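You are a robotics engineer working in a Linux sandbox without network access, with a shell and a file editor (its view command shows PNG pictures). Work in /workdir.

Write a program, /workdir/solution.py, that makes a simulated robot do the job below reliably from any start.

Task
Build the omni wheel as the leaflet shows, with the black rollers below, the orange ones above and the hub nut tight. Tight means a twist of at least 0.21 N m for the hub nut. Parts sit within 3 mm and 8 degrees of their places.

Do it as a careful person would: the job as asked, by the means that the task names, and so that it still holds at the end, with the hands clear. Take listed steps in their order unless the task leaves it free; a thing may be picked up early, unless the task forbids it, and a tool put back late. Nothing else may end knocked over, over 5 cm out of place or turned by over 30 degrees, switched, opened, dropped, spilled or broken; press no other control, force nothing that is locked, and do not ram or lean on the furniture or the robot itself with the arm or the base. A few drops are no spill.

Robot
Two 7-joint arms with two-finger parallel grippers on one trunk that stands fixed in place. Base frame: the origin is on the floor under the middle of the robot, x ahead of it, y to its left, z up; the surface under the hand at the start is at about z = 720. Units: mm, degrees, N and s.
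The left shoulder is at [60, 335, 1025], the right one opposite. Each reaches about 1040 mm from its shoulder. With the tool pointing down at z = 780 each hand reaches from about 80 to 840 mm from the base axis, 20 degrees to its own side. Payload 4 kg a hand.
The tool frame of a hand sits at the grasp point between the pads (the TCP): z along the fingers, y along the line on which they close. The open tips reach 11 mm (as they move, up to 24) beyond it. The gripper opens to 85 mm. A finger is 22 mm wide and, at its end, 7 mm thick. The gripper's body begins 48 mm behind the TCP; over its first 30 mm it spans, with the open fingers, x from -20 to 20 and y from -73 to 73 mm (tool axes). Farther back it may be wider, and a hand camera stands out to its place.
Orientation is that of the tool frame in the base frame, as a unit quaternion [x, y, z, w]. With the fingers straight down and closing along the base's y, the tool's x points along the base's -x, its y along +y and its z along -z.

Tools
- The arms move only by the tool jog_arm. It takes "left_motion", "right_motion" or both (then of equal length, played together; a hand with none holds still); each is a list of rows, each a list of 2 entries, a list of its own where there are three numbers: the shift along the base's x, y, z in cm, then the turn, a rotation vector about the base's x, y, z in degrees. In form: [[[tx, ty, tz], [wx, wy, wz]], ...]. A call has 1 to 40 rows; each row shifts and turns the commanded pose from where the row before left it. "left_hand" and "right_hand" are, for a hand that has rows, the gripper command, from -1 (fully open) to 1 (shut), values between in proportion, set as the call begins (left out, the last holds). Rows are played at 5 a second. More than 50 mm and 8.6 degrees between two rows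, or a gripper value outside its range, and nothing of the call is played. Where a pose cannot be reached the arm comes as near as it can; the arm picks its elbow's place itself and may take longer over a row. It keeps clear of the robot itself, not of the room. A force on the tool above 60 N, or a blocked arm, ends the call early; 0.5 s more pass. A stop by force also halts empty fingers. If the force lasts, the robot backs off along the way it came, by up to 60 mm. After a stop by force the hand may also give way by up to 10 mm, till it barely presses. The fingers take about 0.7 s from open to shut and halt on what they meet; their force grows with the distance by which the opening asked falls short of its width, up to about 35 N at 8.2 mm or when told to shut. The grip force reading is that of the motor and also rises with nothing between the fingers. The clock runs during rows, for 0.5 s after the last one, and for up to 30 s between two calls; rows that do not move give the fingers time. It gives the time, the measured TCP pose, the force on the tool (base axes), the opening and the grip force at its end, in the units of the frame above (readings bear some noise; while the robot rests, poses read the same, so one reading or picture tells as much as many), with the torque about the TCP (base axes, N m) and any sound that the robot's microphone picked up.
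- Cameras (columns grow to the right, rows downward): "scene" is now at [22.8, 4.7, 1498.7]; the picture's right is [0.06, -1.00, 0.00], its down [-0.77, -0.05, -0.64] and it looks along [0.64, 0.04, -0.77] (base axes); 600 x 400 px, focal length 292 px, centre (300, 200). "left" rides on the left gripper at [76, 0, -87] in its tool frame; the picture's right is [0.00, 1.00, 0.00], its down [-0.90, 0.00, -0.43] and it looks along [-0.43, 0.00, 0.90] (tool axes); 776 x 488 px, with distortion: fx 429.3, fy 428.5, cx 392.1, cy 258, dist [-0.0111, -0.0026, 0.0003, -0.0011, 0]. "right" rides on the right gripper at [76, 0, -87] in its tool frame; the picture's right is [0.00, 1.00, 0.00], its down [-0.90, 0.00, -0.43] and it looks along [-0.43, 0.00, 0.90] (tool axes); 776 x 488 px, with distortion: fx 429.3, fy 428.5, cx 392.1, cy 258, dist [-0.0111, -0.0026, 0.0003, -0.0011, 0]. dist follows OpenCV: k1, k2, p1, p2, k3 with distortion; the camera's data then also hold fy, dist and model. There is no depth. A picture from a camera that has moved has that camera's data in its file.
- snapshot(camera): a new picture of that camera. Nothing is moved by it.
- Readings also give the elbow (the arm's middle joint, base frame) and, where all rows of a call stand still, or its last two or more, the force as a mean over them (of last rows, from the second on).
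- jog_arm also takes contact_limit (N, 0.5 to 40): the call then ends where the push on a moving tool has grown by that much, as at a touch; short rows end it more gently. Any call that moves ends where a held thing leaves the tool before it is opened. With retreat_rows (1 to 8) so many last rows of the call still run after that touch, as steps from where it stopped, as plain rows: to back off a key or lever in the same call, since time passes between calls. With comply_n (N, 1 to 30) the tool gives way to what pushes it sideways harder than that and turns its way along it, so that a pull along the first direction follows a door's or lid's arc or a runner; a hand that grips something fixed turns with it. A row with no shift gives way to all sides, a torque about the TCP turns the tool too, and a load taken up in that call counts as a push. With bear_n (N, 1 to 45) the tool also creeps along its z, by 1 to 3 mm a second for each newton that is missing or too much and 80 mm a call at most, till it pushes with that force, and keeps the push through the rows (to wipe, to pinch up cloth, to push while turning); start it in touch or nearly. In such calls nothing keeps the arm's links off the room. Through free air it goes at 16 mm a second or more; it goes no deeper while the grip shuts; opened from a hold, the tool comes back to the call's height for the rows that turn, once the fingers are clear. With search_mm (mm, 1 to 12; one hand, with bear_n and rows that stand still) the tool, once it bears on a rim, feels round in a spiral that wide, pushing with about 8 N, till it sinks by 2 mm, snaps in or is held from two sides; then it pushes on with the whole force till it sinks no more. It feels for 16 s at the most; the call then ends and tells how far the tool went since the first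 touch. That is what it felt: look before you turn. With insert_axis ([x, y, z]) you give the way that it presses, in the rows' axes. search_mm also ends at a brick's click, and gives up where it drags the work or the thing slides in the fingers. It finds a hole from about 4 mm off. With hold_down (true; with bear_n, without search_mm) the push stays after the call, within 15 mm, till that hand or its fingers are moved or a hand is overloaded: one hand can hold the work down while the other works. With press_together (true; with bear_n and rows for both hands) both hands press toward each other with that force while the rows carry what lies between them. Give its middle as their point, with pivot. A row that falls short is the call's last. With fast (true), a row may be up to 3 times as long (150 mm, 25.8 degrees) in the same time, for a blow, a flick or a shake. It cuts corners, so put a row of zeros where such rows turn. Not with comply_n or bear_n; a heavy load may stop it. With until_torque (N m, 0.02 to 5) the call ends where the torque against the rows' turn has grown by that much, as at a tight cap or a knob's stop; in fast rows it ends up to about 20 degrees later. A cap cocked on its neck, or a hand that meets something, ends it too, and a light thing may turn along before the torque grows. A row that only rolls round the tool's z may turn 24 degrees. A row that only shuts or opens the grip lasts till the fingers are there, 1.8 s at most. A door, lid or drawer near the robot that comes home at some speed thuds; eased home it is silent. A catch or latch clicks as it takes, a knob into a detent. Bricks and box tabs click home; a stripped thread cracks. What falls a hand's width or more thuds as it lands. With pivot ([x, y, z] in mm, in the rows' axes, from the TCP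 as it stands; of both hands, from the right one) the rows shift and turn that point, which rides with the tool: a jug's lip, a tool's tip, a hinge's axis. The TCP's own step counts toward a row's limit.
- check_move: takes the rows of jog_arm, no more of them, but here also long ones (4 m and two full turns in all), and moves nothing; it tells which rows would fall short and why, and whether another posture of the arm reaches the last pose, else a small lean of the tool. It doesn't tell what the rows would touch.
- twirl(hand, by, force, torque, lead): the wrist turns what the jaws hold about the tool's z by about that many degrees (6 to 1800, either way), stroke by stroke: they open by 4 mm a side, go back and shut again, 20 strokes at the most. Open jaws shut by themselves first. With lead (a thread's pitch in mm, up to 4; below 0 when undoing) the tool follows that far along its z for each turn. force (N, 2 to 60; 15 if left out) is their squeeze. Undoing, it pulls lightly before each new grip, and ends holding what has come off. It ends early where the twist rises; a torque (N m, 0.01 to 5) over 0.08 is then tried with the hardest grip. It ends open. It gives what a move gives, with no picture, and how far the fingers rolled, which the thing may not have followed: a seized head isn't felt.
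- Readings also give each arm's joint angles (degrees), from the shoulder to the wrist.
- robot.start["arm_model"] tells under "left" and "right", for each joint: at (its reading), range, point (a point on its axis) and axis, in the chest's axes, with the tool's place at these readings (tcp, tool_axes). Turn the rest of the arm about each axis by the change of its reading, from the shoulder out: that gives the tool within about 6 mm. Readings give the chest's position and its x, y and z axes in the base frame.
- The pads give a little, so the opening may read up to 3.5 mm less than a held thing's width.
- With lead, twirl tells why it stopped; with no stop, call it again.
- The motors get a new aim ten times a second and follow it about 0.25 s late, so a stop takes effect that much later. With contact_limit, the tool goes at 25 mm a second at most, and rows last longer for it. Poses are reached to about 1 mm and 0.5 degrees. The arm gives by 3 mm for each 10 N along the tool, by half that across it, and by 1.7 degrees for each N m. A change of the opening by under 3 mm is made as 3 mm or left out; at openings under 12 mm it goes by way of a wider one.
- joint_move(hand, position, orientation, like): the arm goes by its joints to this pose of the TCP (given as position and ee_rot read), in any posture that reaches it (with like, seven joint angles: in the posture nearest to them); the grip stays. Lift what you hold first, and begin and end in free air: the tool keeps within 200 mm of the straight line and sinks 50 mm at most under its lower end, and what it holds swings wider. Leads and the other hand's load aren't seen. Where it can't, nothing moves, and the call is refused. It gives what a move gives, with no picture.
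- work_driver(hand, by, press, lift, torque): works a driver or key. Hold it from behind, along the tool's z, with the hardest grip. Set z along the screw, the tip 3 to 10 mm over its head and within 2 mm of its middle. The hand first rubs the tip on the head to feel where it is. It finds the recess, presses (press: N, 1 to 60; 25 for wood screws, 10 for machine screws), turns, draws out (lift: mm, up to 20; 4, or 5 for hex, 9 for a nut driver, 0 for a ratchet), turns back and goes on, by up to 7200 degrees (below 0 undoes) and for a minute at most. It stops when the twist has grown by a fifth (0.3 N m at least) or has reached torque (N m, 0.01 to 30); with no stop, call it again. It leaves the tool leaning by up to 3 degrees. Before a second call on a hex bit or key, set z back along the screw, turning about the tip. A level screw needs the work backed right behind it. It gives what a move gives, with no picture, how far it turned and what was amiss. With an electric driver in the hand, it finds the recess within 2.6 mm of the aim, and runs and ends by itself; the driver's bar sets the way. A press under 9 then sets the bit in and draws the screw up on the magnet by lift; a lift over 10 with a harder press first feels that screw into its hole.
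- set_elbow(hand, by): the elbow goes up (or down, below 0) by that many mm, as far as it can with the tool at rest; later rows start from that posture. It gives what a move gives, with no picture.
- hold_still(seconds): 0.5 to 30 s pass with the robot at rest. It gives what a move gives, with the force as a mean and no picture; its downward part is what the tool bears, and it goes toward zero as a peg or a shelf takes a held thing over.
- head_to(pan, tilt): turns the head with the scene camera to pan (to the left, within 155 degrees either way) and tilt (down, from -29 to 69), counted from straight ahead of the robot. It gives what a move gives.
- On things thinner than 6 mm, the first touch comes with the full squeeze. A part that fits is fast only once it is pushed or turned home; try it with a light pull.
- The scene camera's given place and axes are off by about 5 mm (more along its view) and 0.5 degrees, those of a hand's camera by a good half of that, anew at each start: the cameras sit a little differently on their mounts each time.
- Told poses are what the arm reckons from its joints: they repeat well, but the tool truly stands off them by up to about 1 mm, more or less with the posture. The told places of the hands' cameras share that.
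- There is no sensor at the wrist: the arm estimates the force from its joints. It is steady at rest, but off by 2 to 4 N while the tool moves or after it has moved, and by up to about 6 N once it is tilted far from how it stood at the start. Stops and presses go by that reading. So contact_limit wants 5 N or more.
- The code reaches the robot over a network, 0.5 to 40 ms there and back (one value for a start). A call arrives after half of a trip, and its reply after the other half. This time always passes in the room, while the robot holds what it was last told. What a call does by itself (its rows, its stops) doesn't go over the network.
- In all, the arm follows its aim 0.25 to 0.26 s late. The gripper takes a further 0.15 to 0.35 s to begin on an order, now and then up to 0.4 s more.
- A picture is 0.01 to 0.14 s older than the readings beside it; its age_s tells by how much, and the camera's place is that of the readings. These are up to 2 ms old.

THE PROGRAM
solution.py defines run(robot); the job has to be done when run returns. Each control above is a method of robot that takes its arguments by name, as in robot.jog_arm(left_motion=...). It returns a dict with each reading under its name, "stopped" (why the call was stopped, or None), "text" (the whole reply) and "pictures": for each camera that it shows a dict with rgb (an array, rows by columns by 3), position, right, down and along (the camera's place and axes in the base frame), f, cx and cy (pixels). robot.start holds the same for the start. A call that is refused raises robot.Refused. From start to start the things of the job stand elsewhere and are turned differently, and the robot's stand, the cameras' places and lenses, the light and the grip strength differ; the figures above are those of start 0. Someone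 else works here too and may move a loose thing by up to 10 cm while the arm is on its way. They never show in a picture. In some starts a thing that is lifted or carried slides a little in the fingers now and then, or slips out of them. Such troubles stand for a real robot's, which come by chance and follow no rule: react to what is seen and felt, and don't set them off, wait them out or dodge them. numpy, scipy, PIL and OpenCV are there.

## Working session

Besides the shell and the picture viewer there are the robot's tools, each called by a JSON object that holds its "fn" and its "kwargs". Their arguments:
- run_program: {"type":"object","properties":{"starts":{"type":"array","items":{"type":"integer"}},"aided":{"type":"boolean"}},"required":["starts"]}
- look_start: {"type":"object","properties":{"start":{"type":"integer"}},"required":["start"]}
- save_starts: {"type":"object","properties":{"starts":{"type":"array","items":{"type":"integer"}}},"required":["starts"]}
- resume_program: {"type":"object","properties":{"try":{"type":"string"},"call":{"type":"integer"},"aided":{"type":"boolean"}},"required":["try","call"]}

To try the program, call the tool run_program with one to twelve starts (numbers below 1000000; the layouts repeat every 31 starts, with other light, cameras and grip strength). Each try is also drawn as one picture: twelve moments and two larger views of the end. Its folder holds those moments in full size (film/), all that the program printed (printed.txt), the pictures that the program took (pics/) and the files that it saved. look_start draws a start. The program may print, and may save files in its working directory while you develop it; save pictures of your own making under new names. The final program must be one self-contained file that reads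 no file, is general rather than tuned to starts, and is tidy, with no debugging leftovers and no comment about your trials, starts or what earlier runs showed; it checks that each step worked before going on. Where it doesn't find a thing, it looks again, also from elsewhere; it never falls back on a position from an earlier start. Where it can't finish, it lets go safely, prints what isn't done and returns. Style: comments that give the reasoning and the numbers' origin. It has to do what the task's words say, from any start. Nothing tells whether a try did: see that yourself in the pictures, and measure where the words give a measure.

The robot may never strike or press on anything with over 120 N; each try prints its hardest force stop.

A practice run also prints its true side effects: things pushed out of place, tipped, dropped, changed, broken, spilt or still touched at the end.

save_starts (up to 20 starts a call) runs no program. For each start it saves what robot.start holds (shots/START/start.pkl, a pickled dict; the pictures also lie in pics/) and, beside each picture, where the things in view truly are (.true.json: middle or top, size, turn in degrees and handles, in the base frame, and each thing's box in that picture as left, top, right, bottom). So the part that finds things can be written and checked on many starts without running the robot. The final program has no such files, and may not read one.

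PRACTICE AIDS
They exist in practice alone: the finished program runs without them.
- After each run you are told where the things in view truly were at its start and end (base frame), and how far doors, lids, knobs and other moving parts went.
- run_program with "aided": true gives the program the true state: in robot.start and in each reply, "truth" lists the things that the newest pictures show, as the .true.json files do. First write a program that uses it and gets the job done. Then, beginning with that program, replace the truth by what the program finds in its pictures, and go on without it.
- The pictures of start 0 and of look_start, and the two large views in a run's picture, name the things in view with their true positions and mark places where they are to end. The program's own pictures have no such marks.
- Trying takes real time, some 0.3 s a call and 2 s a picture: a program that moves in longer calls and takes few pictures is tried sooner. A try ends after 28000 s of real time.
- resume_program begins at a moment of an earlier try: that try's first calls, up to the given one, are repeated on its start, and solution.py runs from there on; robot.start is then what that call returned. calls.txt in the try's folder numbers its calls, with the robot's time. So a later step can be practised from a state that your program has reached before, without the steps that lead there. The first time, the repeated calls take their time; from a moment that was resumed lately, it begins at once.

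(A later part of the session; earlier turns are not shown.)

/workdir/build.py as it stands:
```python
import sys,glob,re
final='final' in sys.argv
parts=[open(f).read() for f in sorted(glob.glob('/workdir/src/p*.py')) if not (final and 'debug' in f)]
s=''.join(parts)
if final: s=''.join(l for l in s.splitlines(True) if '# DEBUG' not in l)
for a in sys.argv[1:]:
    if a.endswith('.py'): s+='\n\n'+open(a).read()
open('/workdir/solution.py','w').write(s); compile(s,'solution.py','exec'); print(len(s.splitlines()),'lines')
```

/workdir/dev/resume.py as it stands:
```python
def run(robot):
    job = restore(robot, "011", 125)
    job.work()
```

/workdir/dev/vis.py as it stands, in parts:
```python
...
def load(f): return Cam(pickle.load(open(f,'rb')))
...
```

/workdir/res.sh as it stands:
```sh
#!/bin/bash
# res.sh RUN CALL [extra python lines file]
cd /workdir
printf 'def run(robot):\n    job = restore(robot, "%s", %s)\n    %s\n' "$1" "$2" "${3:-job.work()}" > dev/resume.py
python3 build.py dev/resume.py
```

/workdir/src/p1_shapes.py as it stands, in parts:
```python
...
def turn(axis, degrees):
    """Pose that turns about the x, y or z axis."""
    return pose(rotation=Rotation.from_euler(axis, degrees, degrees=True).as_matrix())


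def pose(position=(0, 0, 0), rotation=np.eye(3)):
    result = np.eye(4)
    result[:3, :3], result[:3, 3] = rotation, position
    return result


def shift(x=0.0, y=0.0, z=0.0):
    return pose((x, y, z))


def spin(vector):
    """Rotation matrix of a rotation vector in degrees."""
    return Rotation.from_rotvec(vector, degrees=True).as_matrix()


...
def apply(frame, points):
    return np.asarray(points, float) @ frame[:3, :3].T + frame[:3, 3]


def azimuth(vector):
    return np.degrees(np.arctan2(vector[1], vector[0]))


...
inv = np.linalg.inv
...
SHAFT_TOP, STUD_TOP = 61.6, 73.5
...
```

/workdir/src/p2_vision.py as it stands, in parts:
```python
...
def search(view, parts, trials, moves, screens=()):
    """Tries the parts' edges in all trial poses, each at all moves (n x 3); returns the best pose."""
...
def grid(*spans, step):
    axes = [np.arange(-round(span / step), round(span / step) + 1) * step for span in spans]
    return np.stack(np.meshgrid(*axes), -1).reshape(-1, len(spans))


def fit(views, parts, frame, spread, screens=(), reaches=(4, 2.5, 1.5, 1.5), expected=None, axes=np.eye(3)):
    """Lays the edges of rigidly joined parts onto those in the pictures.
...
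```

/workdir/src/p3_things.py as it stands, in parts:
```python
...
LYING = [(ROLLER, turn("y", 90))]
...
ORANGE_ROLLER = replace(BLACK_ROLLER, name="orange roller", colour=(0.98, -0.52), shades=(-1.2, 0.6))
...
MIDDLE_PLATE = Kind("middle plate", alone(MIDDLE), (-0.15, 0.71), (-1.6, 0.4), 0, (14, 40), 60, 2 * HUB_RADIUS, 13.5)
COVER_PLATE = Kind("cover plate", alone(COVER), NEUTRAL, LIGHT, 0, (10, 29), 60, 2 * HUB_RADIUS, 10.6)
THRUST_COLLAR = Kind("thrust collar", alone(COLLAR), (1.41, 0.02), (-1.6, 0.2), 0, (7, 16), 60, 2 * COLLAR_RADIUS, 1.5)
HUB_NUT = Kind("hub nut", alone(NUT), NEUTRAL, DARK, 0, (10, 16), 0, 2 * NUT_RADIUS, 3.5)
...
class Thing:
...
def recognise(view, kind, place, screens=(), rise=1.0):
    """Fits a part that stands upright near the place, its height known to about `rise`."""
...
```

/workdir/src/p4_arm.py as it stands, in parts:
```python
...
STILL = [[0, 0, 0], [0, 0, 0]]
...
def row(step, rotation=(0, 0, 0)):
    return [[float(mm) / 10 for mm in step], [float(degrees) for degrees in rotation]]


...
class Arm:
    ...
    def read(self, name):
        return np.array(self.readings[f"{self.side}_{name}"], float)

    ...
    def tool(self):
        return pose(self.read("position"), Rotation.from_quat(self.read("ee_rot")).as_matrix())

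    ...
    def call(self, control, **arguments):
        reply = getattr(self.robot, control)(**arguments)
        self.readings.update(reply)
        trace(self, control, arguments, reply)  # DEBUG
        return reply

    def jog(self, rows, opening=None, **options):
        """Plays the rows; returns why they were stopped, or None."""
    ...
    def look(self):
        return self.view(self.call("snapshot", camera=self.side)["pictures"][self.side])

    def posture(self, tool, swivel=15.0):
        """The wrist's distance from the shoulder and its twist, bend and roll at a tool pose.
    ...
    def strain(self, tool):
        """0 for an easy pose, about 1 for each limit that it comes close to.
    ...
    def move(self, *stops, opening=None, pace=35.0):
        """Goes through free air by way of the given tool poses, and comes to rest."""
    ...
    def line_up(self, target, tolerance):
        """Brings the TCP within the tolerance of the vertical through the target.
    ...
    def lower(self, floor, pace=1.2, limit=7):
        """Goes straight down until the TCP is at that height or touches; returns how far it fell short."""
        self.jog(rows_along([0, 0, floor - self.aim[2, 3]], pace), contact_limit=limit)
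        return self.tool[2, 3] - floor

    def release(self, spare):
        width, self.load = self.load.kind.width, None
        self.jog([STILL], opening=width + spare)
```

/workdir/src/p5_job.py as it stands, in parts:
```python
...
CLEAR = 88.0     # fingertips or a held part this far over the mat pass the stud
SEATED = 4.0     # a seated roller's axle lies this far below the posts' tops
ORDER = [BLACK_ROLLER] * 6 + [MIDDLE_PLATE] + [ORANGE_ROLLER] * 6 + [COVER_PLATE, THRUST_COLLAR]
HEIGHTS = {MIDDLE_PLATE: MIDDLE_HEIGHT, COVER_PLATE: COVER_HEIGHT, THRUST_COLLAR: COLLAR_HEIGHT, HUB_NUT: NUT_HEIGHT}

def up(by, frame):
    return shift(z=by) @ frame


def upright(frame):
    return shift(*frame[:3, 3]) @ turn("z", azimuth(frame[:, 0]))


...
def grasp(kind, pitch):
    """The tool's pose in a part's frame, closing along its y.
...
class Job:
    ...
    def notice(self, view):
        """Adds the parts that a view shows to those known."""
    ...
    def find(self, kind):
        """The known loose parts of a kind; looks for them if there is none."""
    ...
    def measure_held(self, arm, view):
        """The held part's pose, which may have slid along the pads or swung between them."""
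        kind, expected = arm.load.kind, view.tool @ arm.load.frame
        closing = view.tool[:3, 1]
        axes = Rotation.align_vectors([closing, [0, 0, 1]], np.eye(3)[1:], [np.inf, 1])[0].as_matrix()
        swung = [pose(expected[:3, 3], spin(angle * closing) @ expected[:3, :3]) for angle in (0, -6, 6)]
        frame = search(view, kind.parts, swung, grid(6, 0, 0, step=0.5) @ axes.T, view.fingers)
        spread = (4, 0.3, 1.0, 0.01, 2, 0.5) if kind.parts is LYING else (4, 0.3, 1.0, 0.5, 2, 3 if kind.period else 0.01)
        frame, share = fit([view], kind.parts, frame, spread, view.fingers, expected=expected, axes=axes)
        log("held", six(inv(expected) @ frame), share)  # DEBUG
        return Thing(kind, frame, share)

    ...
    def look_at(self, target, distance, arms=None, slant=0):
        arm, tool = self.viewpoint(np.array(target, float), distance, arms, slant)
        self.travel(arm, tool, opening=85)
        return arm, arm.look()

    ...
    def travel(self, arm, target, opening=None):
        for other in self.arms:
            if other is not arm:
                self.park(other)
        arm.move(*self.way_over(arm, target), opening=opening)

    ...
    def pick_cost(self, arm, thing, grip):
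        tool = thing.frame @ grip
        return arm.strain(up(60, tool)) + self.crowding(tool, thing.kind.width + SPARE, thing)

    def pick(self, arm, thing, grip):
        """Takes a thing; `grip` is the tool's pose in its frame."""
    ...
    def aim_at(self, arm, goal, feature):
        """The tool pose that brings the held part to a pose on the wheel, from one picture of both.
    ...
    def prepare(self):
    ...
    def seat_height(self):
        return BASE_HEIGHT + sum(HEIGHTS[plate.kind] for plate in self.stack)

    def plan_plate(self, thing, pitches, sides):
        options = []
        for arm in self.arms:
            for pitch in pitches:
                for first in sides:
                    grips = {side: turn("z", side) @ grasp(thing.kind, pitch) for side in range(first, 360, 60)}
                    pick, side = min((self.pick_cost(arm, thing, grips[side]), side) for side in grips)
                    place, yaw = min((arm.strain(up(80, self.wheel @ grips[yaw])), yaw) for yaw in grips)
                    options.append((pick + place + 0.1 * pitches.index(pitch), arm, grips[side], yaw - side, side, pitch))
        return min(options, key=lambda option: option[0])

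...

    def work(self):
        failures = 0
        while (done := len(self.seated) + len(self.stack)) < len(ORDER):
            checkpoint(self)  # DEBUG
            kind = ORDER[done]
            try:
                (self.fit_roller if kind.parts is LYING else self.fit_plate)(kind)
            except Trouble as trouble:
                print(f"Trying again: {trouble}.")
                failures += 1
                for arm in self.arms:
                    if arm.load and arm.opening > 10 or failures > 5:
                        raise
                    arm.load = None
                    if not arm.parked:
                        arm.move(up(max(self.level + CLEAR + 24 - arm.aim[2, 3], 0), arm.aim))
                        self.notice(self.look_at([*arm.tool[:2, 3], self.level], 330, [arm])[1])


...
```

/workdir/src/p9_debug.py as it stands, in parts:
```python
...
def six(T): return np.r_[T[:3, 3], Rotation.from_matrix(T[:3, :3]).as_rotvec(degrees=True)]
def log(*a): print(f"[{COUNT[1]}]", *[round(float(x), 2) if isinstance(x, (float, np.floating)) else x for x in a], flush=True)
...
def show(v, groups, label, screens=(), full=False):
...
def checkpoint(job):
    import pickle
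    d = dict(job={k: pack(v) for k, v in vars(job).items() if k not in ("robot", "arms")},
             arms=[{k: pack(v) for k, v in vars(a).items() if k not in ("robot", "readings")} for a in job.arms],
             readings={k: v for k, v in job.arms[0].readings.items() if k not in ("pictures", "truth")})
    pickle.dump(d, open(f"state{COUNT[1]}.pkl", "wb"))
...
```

View /workdir/pics/m.png

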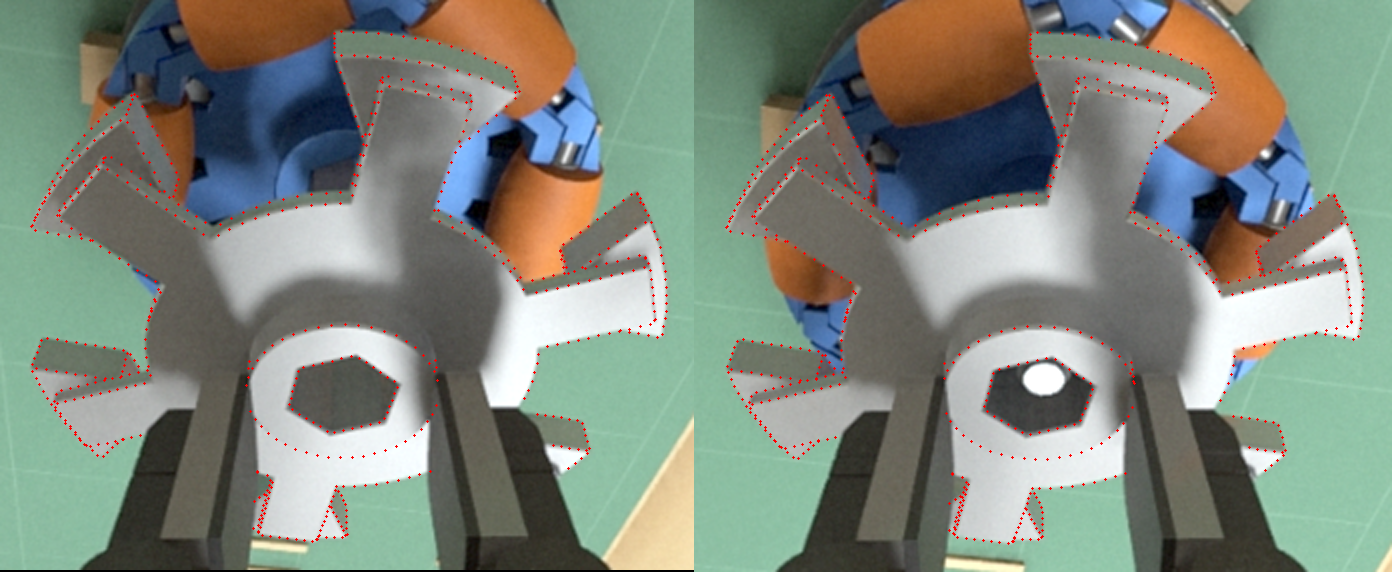

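```bash
cd /workdir && python3 - <<'EOF'
import re
s=open('src/p5_job.py').read()
old=s[s.index("        swung = [pose(expected[:3, 3]"):s.index("        log(\"held\"")]
new='''        yaws = (0, -5, 5) if kind.period == 60 else (0,)
        trials = [pose(expected[:3, 3], spin(swing * closing) @ spin([0, 0, yaw]) @ expected[:3, :3])
                  for swing in (0, -6, 6) for yaw in yaws]
        frame = search(view, kind.parts, trials, (grid(6, 0, 3.5, step=0.7) - [0, 0, 2]) @ axes.T, view.fingers)
        spread = (4, 0.3, 2, 0.01, 3, 0.5) if kind.parts is LYING else (4, 0.3, 2, 0.5, 3, 5 if kind.period else 0.01)
        frame, share = fit([view], kind.parts, frame, spread, view.fingers, expected=expected, axes=axes)
'''
s=s.replace(old,new)
s=s.replace('''                    pick, side = min((self.pick_cost(arm, thing, grips[side]), side) for side in grips)
                    place, yaw = min((arm.strain(up(80, self.wheel @ grips[yaw])), yaw) for yaw in grips)
                    options.append((pick + place + 0.1 * pitches.index(pitch), arm, grips[side], yaw - side, side, pitch))
''','''                    places = {yaw: up(80, self.wheel @ grips[yaw]) for yaw in grips}
                    for side, grip in grips.items():
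                        cost, roll = self.pick_cost(arm, thing, grip), arm.posture(thing.frame @ grip)[3]
                        options += [(cost + arm.strain(tool) + abs(arm.posture(tool)[3] - roll) / 500 + 0.1 * pitches.index(pitch),
                                     arm, grip, yaw - side, side, pitch) for yaw, tool in places.items()]
''')
s=s.replace("[COVER_PLATE, THRUST_COLLAR]\n","[COVER_PLATE, THRUST_COLLAR, HUB_NUT]\n")
s=s.replace('''    def work(self):''','''    def fit_nut(self, kind):
        thing = self.find(kind)[0]
        cost, arm, grip, yaw, side, pitch = self.plan_plate(thing, (0,), (0, 20, 40))
        log("plan", kind.name, arm.side, round(cost, 2), thing.place, side, yaw, pitch)  # DEBUG
        if cost > 3:
            cost, arm, grip, yaw, side, pitch = self.plan_plate(thing, (25, 33, 15), (0, 20, 40))
            self.pick(arm, thing, grip)
            spot = shift(*(self.wheel[:3, 3] + [-95, 0, 0])) @ turn("z", azimuth(thing.frame[:, 0]))
            self.travel(arm, up(8, spot @ grip))
            held = self.measure_held(arm, arm.look())
            target = spot @ inv(held.frame) @ arm.tool
            arm.move(up(4, target))
            log("put", arm.lower(target[2, 3] - 0.3))
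            arm.release(8)
            arm.move(up(40, arm.aim))
            self.loose.append(Thing(kind, spot))
            return
        self.pick(arm, thing, grip)
        goal, top = shift(z=STUD_TOP) @ turn("z", yaw), [0, 0, STUD_TOP]
        self.travel(arm, up(8, self.wheel @ goal @ grip))
        target = self.aim_at(arm, goal, top)
        arm.move(up(3, target), pace=5)
        target = self.aim_at(arm, goal, top)
        arm.line_up(up(1.5, target), 0.2)
        checkpoint(self)  # DEBUG
        short = arm.lower(target[2, 3] - 6, pace=0.7, limit=5)
        log("nut on", short, arm.tool[:3, 3] - target[:3, 3], arm.read("wrist_force"))
        self.aim_at(arm, goal, top)
        checkpoint(self)  # DEBUG
        for i in range(5):
            r = arm.call("twirl", hand=arm.side, by=720, force=15, torque=0.3, lead=1.25)
            log(r["text"][:500], arm.tool[:3, 3] - target[:3, 3])
            view = arm.look()
            seen = recognise(view, kind, apply(self.wheel, [0, 0, 0]) + [0, 0, STUD_TOP + arm.tool[2, 3] - target[2, 3]], rise=3)
            log("nut", six(inv(self.wheel) @ seen.frame), seen.share)
            show(view, [seen.bodies], "nut")
        self.stack.append(Thing(kind, shift(z=self.seat_height())))

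    def work(self):''')
s=s.replace("(self.fit_roller if kind.parts is LYING else self.fit_plate)(kind)","(self.fit_roller if kind.parts is LYING else self.fit_nut if kind is HUB_NUT else self.fit_plate)(kind)")
open('src/p5_job.py','w').write(s)
EOF
./res.sh 012 244
```

```text
1240 lines
```

{"fn": "resume_program", "kwargs": {"try": "runs/012_start0", "call": 244}}

```text
start 0: the program crashed; ended at 559 s after 41 calls; force stops 0; side effects: none; picture: runs/013_start0/film.png
truly, at the start (base frame, mm): black roller middle [565.0, 115.0, 750.0], turned -90.0 degrees; black roller middle [565.0, 175.0, 750.0], turned -90.0 degrees; black roller middle [565.0, 235.0, 750.0], turned -90.0 degrees; black roller middle [637.0, 115.0, 750.0], turned -90.0 degrees; black roller middle [637.0, 175.0, 750.0], turned -90.0 degrees; black roller middle [637.0, 235.0, 750.0], turned -90.0 degrees; orange roller middle [565.0, -135.0, 750.0], turned -90.0 degrees; orange roller middle [565.0, -195.0, 750.0], turned -90.0 degrees; orange roller middle [565.0, -255.0, 750.0], turned -90.0 degrees; orange roller middle [637.0, -135.0, 750.0], turned -90.0 degrees; orange roller middle [637.0, -195.0, 750.0], turned -90.0 degrees; orange roller middle [637.0, -255.0, 750.0], turned -90.0 degrees; middle plate middle [747.0, 170.0, 752.0], turned -90.0 degrees; cover plate middle [747.0, -190.0, 748.0], turned -90.0 degrees; thrust collar middle [762.0, 38.0, 744.0], turned -90.0 degrees; hub nut middle [762.0, -58.0, 747.0], turned -90.0 degrees
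truly, at the end (base frame, mm): black roller middle [714.0, 107.0, 772.0], turned 166.0 degrees; black roller middle [793.0, 105.0, 768.0], turned 145.0 degrees; black roller middle [772.0, 74.0, 755.0], turned 115.0 degrees; black roller middle [733.0, 75.0, 756.0], turned -136.0 degrees; black roller middle [735.0, 138.0, 785.0], turned 0.0 degrees; black roller middle [776.0, 137.0, 783.0], turned 55.0 degrees; orange roller middle [565.0, -135.0, 750.0], turned -90.0 degrees; orange roller middle [565.0, -195.0, 750.0], turned -90.0 degrees; orange roller middle [565.0, -255.0, 750.0], turned -90.0 degrees; orange roller middle [637.0, -134.0, 750.0], turned -90.0 degrees; orange roller middle [637.0, -195.0, 750.0], turned -90.0 degrees; orange roller middle [617.0, -41.0, 749.0], turned -127.0 degrees; middle plate middle [747.0, 170.0, 752.0], turned -90.0 degrees; cover plate middle [640.0, -18.0, 755.0], turned -103.0 degrees; thrust collar middle [762.0, 38.0, 744.0], turned -90.0 degrees; hub nut middle [762.0, -58.0, 747.0], turned -90.0 degrees
[244] plan cover plate right 0.14 [ 747. -190.  740.] 340 0 -14
[246] seen cover plate [ 747.02 -189.72  740.     -0.09   -0.08    0.11] 0.88
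[249] gripped -0.78 27.6 [-0.7   0.14 -0.05 -0.01 -0.11  0.08]
Trying again: the cover plate slipped out of the fingers.
Trying again: no cover plate is to be seen.
Trying again: no cover plate is to be seen.
Trying again: no cover plate is to be seen.
Trying again: no cover plate is to be seen.
Trying again: no cover plate is to be seen.
Traceback (most recent call last):
  File "solution.py", line 1240, in run
    job.work()
    ~~~~~~~~^^
  File "solution.py", line 1164, in work
    (self.fit_roller if kind.parts is LYING else self.fit_nut if kind is HUB_NUT else self.fit_plate)(kind)
    ~~~~~~~~~~~~~~~~~~~~~~~~~~~~~~~~~~~~~~~~~~~~~~~~~~~~~~~~~~~~~~~~~~~~~~~~~~~~~~~~~~~~~~~~~~~~~~~~~^^^^^^
  File "solution.py", line 1085, in fit_plate
    thing = self.find(kind)[0]
            ~~~~~~~~~^^^^^^
  File "solution.py", line 862, in find
    raise Trouble(f"no {kind.name} is to be seen")
<run_path>.Trouble: no cover plate is to be seen
```

View /workdir/runs/013_start0/film.png

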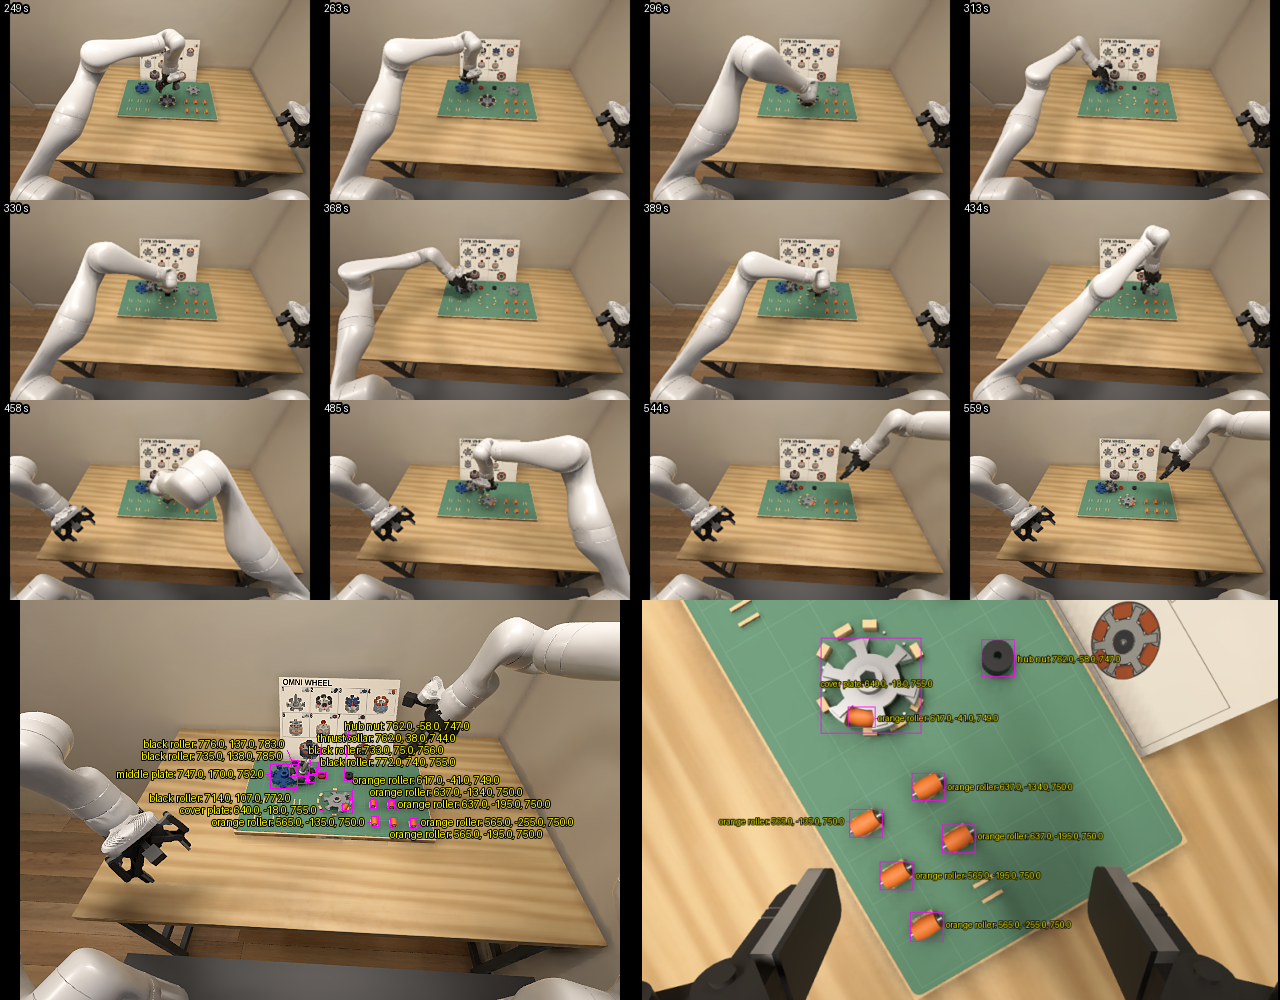

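```bash
cd /workdir; diff <(head -250 runs/012_start0/calls.txt) <(head -250 runs/013_start0/calls.txt) | head -40; diff <(head -125 runs/011_start0/calls.txt) <(head -125 runs/012_start0/calls.txt) | head; head -5 runs/013_start0/trace.txt
```

```text
131,250c131,250
< 131 261.1 s jog_arm
< 132 261.1 s snapshot
< 133 262.9 s jog_arm
< 134 264.6 s jog_arm
< 135 264.7 s snapshot
< 136 266.4 s jog_arm
< 137 267.4 s jog_arm
< 138 268.3 s jog_arm
< 139 269.2 s jog_arm
< 140 270.1 s jog_arm
< 141 271.1 s jog_arm
< 142 272.0 s jog_arm
< 143 272.9 s jog_arm
< 144 273.9 s jog_arm
< 145 274.8 s jog_arm
< 146 277.3 s jog_arm
< 147 282.3 s jog_arm
< 148 283.9 s jog_arm
< 149 285.6 s jog_arm
< 150 287.4 s jog_arm
< 151 287.4 s snapshot
< 152 294.8 s jog_arm
< 153 294.8 s snapshot
< 154 296.4 s jog_arm
< 155 298.6 s jog_arm
< 156 299.7 s jog_arm
< 157 305.4 s jog_arm
< 158 305.5 s snapshot
< 159 307.5 s jog_arm
< 160 308.4 s jog_arm
< 161 309.4 s jog_arm
< 162 310.3 s jog_arm
< 163 311.2 s jog_arm
< 164 313.6 s jog_arm
< 165 314.7 s jog_arm
< 166 316.4 s jog_arm
< 167 320.6 s jog_arm
< 168 320.6 s snapshot
< 169 328.1 s jog_arm
245 r jog_arm 40 {'right_hand': 0.12235294117647066} t 476.9 [ 747.8 -189.1  804. ] F [-1.8 -0.4  2.2] M [ 0.11 -0.13  0.13] o 36.9 J [  3  62 -29  58  41  58 124] model [645 -28  55 129] E [ 429 -315 1226] 
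246 r snapshot  {'camera': 'right'} t None [ 747.8 -189.1  804. ] F [-1.8 -0.4  2.2] M [ 0.11 -0.13  0.13] o 36.9 J [  3  62 -29  58  41  58 124] model [645 -28  55 129] E [ 429 -315 1226] 
247 r jog_arm 4 {} t 478.8 [ 748.2 -188.7  794.2] F [-0.8 -0.5  2.4] M [ 0.16 -0.09  0.15] o 36.9 J [  3  63 -29  58  41  57 124] model [644 -29  54 129] E [ 432 -314 1221] 
248 r jog_arm 8 {'contact_limit': 7} t 480.9 [ 748.  -189.9  774.5] F [ 0.4 -1.5  2.3] M [0.19 0.12 0.14] o 37.2 J [  4  64 -28  59  42  55 123] model [642 -30  52 128] E [ 436 -313 1212] 
249 r jog_arm 1 {'right_hand': 0.9929411764705882} t 482.1 [ 748.2 -190.   775.5] F [ 0.3 -2.3  3.7] M [0.22 0.09 0.15] o 27.6 J [  4  64 -28  58  42  55 123] model [642 -30  52 128] E [ 436 -313 1213] 
```

```bash
cd /workdir && paste <(sed -n 120,150p runs/012_start0/calls.txt) <(sed -n 120,150p runs/013_start0/calls.txt); head -8 runs/012_start0/trace.txt; tail -n +6 runs/013_start0/trace.txt | head -4; cat runs/012_start0/printed.txt | head -20; ls runs/013_start0 runs/013_start0/film
```

```text
120 239.8 s jog_arm	120 239.8 s jog_arm
121 242.2 s jog_arm	121 242.2 s jog_arm
122 243.3 s jog_arm	122 243.3 s jog_arm
123 245.2 s jog_arm	123 245.2 s jog_arm
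124 248.6 s jog_arm	124 248.6 s jog_arm
125 248.6 s snapshot	125 248.6 s snapshot
126 252.6 s jog_arm	126 252.6 s jog_arm
127 252.6 s snapshot	127 252.6 s snapshot
128 254.7 s jog_arm	128 254.7 s jog_arm
129 256.9 s jog_arm	129 256.9 s jog_arm
130 258.0 s jog_arm	130 258.0 s jog_arm
131 261.1 s jog_arm	131 259.3 s jog_arm
132 261.1 s snapshot	132 259.4 s snapshot
133 262.9 s jog_arm	133 261.1 s jog_arm
134 264.6 s jog_arm	134 262.9 s jog_arm
135 264.7 s snapshot	135 262.9 s snapshot
136 266.4 s jog_arm	136 264.7 s jog_arm
137 267.4 s jog_arm	137 265.6 s jog_arm
138 268.3 s jog_arm	138 266.5 s jog_arm
139 269.2 s jog_arm	139 267.4 s jog_arm
140 270.1 s jog_arm	140 268.4 s jog_arm
141 271.1 s jog_arm	141 269.3 s jog_arm
142 272.0 s jog_arm	142 270.2 s jog_arm
143 272.9 s jog_arm	143 271.2 s jog_arm
144 273.9 s jog_arm	144 272.1 s jog_arm
145 274.8 s jog_arm	145 273.0 s jog_arm
146 277.3 s jog_arm	146 275.6 s jog_arm
147 282.3 s jog_arm	147 280.5 s jog_arm
148 283.9 s jog_arm	148 281.8 s jog_arm
149 285.6 s jog_arm	149 283.6 s jog_arm
150 287.4 s jog_arm	150 285.3 s jog_arm
126 l jog_arm 13 {'left_hand': 0.12235294117647066} t 252.6 [747.7 170.8 808. ] F [ 1.1  1.7 -0.5] M [-0.36  0.33 -0.03] o 37.2 J [  1  68 -48  52  59  70 107] model [ 660   29   60 -118] E [ 448  328 1187] 
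127 l snapshot  {'camera': 'left'} t None [747.7 170.8 808. ] F [ 1.1  1.7 -0.5] M [-0.36  0.33 -0.03] o 37.2 J [  1  68 -48  52  59  70 107] model [ 660   29   60 -118] E [ 448  328 1187] 
128 l jog_arm 4 {} t 254.7 [748.1 170.8 798.9] F [ 0.5  1.  -0.4] M [-0.35  0.06 -0.09] o 37.2 J [  2  69 -47  52  59  69 107] model [ 659   30   60 -118] E [ 450  327 1183] 
129 l jog_arm 8 {'contact_limit': 7} t 256.9 [747.6 170.7 778.7] F [0.4 1.9 0.1] M [-0.38  0.09  0.  ] o 37.2 J [  1  70 -48  53  61  68 106] model [ 657   30   58 -117] E [ 455  329 1171] 
130 l jog_arm 1 {'left_hand': 0.9929411764705882} t 258.0 [747.6 170.5 778.8] F [-0.3  2.2  0.8] M [-0.3   0.07 -0.02] o 28.1 J [  1  70 -48  53  61  68 106] model [ 657   30   57 -117] E [ 455  329 1171] 
131 l jog_arm 13 {} t 261.1 [642.8 -10.3 860.5] F [ 0.2  1.4 -1.6] M [-0.14  0.12  0.02] o 28.1 J [ 19  63 -49  53  58  78  90] model [ 658   30   69 -101] E [ 415  215 1220] 
132 l snapshot  {'camera': 'left'} t None [642.8 -10.3 860.5] F [ 0.2  1.4 -1.6] M [-0.14  0.12  0.02] o 28.1 J [ 19  63 -49  53  58  78  90] model [ 658   30   69 -101] E [ 415  215 1220] 
133 l jog_arm 4 {} t 262.9 [643.1 -10.4 855.7] F [ 0.6  1.8 -1.2] M [-0.38  0.06 -0.11] o 28.1 J [ 19  63 -49  54  58  78  90] model [ 657   30   68 -101] E [ 416  215 1218] 
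250 r jog_arm 13 {} t 484.6 [641.6  -8.8 857.3] F [ 0.2 -0.3  2.5] M [ 0.12 -0.11  0.08] o 0.0 J [ 22  55 -28  62  39  64 106] model [634 -30  62 110] E [ 380 -207 1269] stopped in row 11 (right hand): the held thing left the tool; the commanded pose is now the measured one
251 r jog_arm 4 {} t 485.9 [641.7  -9.  857.3] F [ 0.2 -0.3  2.5] M [ 0.07 -0.08  0.07] o 0.0 J [ 22  55 -28  62  39  64 106] model [633 -30  62 110] E [ 380 -208 1269] 
252 r jog_arm 18 {'right_hand': -1.0} t 491.0 [641.4 -76.5 961.4] F [-1.3 -0.6  1.1] M [-0.17 -0.17 -0.12] o 85.3 J [ -3  48 -35  61   2  67  70] model [633  11  68  77] E [ 371 -354 1307] 
253 r snapshot  {'camera': 'right'} t None [641.4 -76.5 961.4] F [-1.3 -0.6  1.1] M [-0.17 -0.17 -0.12] o 85.3 J [ -3  48 -35  61   2  67  70] model [633  11  68  77] E [ 371 -354 1307] 
[125] plan middle plate left 0.11 [747. 170. 740.] 30 0 -14
[127] seen middle plate [747.65 169.93 740.73  -0.07  -0.17  -0.22] 0.8
[130] gripped -0.21 28.1 [ 0.31  0.52  0.04  0.11  0.12 -0.12]
[132] held [-0.26 -0.15  0.04 -0.13 -0.22 -0.  ] 0.78
[132] wheel [642.47 -10.44 740.72   0.1   -0.17  -0.33] 0.81
[135] held [-0.27 -0.15  0.03 -0.14 -0.21 -0.  ] 0.77
[135] wheel [642.24 -10.6  740.85   0.06  -0.05  -0.3 ] 0.81
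[146] entered -0.6 [0.14 0.11 1.6 ] [ 0.14  0.21 -5.6 ] [ 1.1  1.6 -0.9]
[147] lowered 0.1 [ -0.06   0.21 -47.1 ] [-0.4  1.3 -0.2]
[151] wheel [643.11 -10.3  740.29   0.1   -0.3   -0.26] 0.77
[151] seated [-0.31 -0.41  0.43 -0.08 -0.18  0.11] 0.82
[151] plan 0 left 0.13 [ 565.  -135.   749.6] 180
[153] seen orange roller [ 564.74 -135.78  750.58    0.     -0.03   -0.33] 0.75
[156] gripped -0.7 18.7 [ 0.01 -0.25  0.96  0.05  0.1   0.16]
[158] held [-0.01 -0.32  0.6   0.    0.83  0.43] 0.75
[158] wheel [642.18 -10.06 740.34   0.03  -0.03  -0.21] 0.79
[164] lowered -0.34 [ 0.36 -0.03  8.96] [ 0.76 -0.23 -1.34] [0.3 0.4 1.2]
[168] wheel [643.02 -10.28 740.81  -0.06  -0.28  -0.28] 0.8
[168]    seated [ 0.43 -0.3   0.08  0.   -1.04 -0.01] 0.88
[168] plan 120 left 0.07 [ 637.  -135.   749.6] 180
runs/013_start0:
calls.txt
film
film.png
pics
printed.txt
solution.py
state244.pkl
state253.pkl
state260.pkl
state267.pkl
state274.pkl
state281.pkl
trace.txt
v001_pick.jpg
v001_pick.pkl
v002_notice.jpg
v002_notice.pkl
v003_notice.jpg
v003_notice.pkl
v004_notice.jpg
v004_notice.pkl
v005_notice.jpg
v005_notice.pkl
v006_notice.jpg
v006_notice.pkl
v007_notice.jpg
v007_notice.pkl
v008_notice.jpg
v008_notice.pkl
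v009_notice.jpg
v009_notice.pkl
v010_notice.jpg
v010_notice.pkl
v011_notice.jpg
v011_notice.pkl
v012_notice.jpg
v012_notice.pkl
v013_notice.jpg
v013_notice.pkl
v014_notice.jpg
v014_notice.pkl
v015_notice.jpg
v015_notice.pkl
v016_notice.jpg
v016_notice.pkl

runs/013_start0/film:
00_249s.png
01_263s.png
02_296s.png
03_313s.png
04_330s.png
05_368s.png
06_389s.png
07_434s.png
08_458s.png
09_485s.png
10_544s.png
11_559s.png
```

```bash
cd /workdir && cat > dev/x1.py <<'EOF'
def run(robot):
    job = Job(robot); job.prepare()
    for kind, pitch in [(COVER_PLATE, -5), (COVER_PLATE, -14), (COVER_PLATE, -5), (MIDDLE_PLATE, -14), (THRUST_COLLAR, 25), (COVER_PLATE, -5), (ORANGE_ROLLER, 33), (COVER_PLATE, -5)]:
        try:
            thing = job.find(kind)[0]
            if kind.parts is LYING:
                grip0 = grasp(kind, pitch)
                cost, arm, side = min(((job.pick_cost(a, thing, turn("z", s) @ grip0), a, s) for a in job.arms for s in (0, 180)), key=lambda o: o[0])
                thing = replace(thing, frame=thing.frame @ turn("z", side)); grip = grip0
            else:
                cost, arm, grip, yaw, side, pitch = job.plan_plate(thing, (pitch,), (30,) if kind is MIDDLE_PLATE else (0, 20, 40))
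            log("----", kind.name, pitch, cost)
            job.pick(arm, thing, grip)
            log("F", arm.read("wrist_force"))
            home = arm.aim.copy(); spot = arm.tool @ arm.load.frame
            v = arm.look(); h = job.measure_held(arm, v); show(v, [h.bodies], "closed")
            away = shift(-190, -20 * np.sign(home[1, 3]), 75) @ home
            job.travel(arm, away)
            v = arm.look(); h = job.measure_held(arm, v); show(v, [h.bodies], "away"); log("o", arm.opening)
            arm.jog([row([0, 0, 0.5]), row([0, 0, -0.5]), STILL] * 8)
            job.travel(arm, up(12, home))
            v = arm.look(); h = job.measure_held(arm, v); show(v, [h.bodies], "back"); log("o", arm.opening)
            target = upright(shift(*spot[:3, 3]) @ pose(rotation=h.frame[:3, :3])) @ inv(h.frame) @ v.tool
            arm.move(up(5, target)); arm.lower(target[2, 3]); arm.release(8); arm.move(up(40, arm.aim))
            job.loose.append(Thing(kind, spot))
        except Trouble as t:
            log("TROUBLE", t, arm.tool[:3, 3])
            arm.load = None
            arm.move(up(max(job.level + CLEAR + 24 - arm.aim[2, 3], 0), arm.aim))
            job.notice(job.look_at([*arm.tool[:2, 3], job.level], 330, [arm])[1])
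EOF
python3 build.py dev/x1.py
```

```text
1267 lines
```

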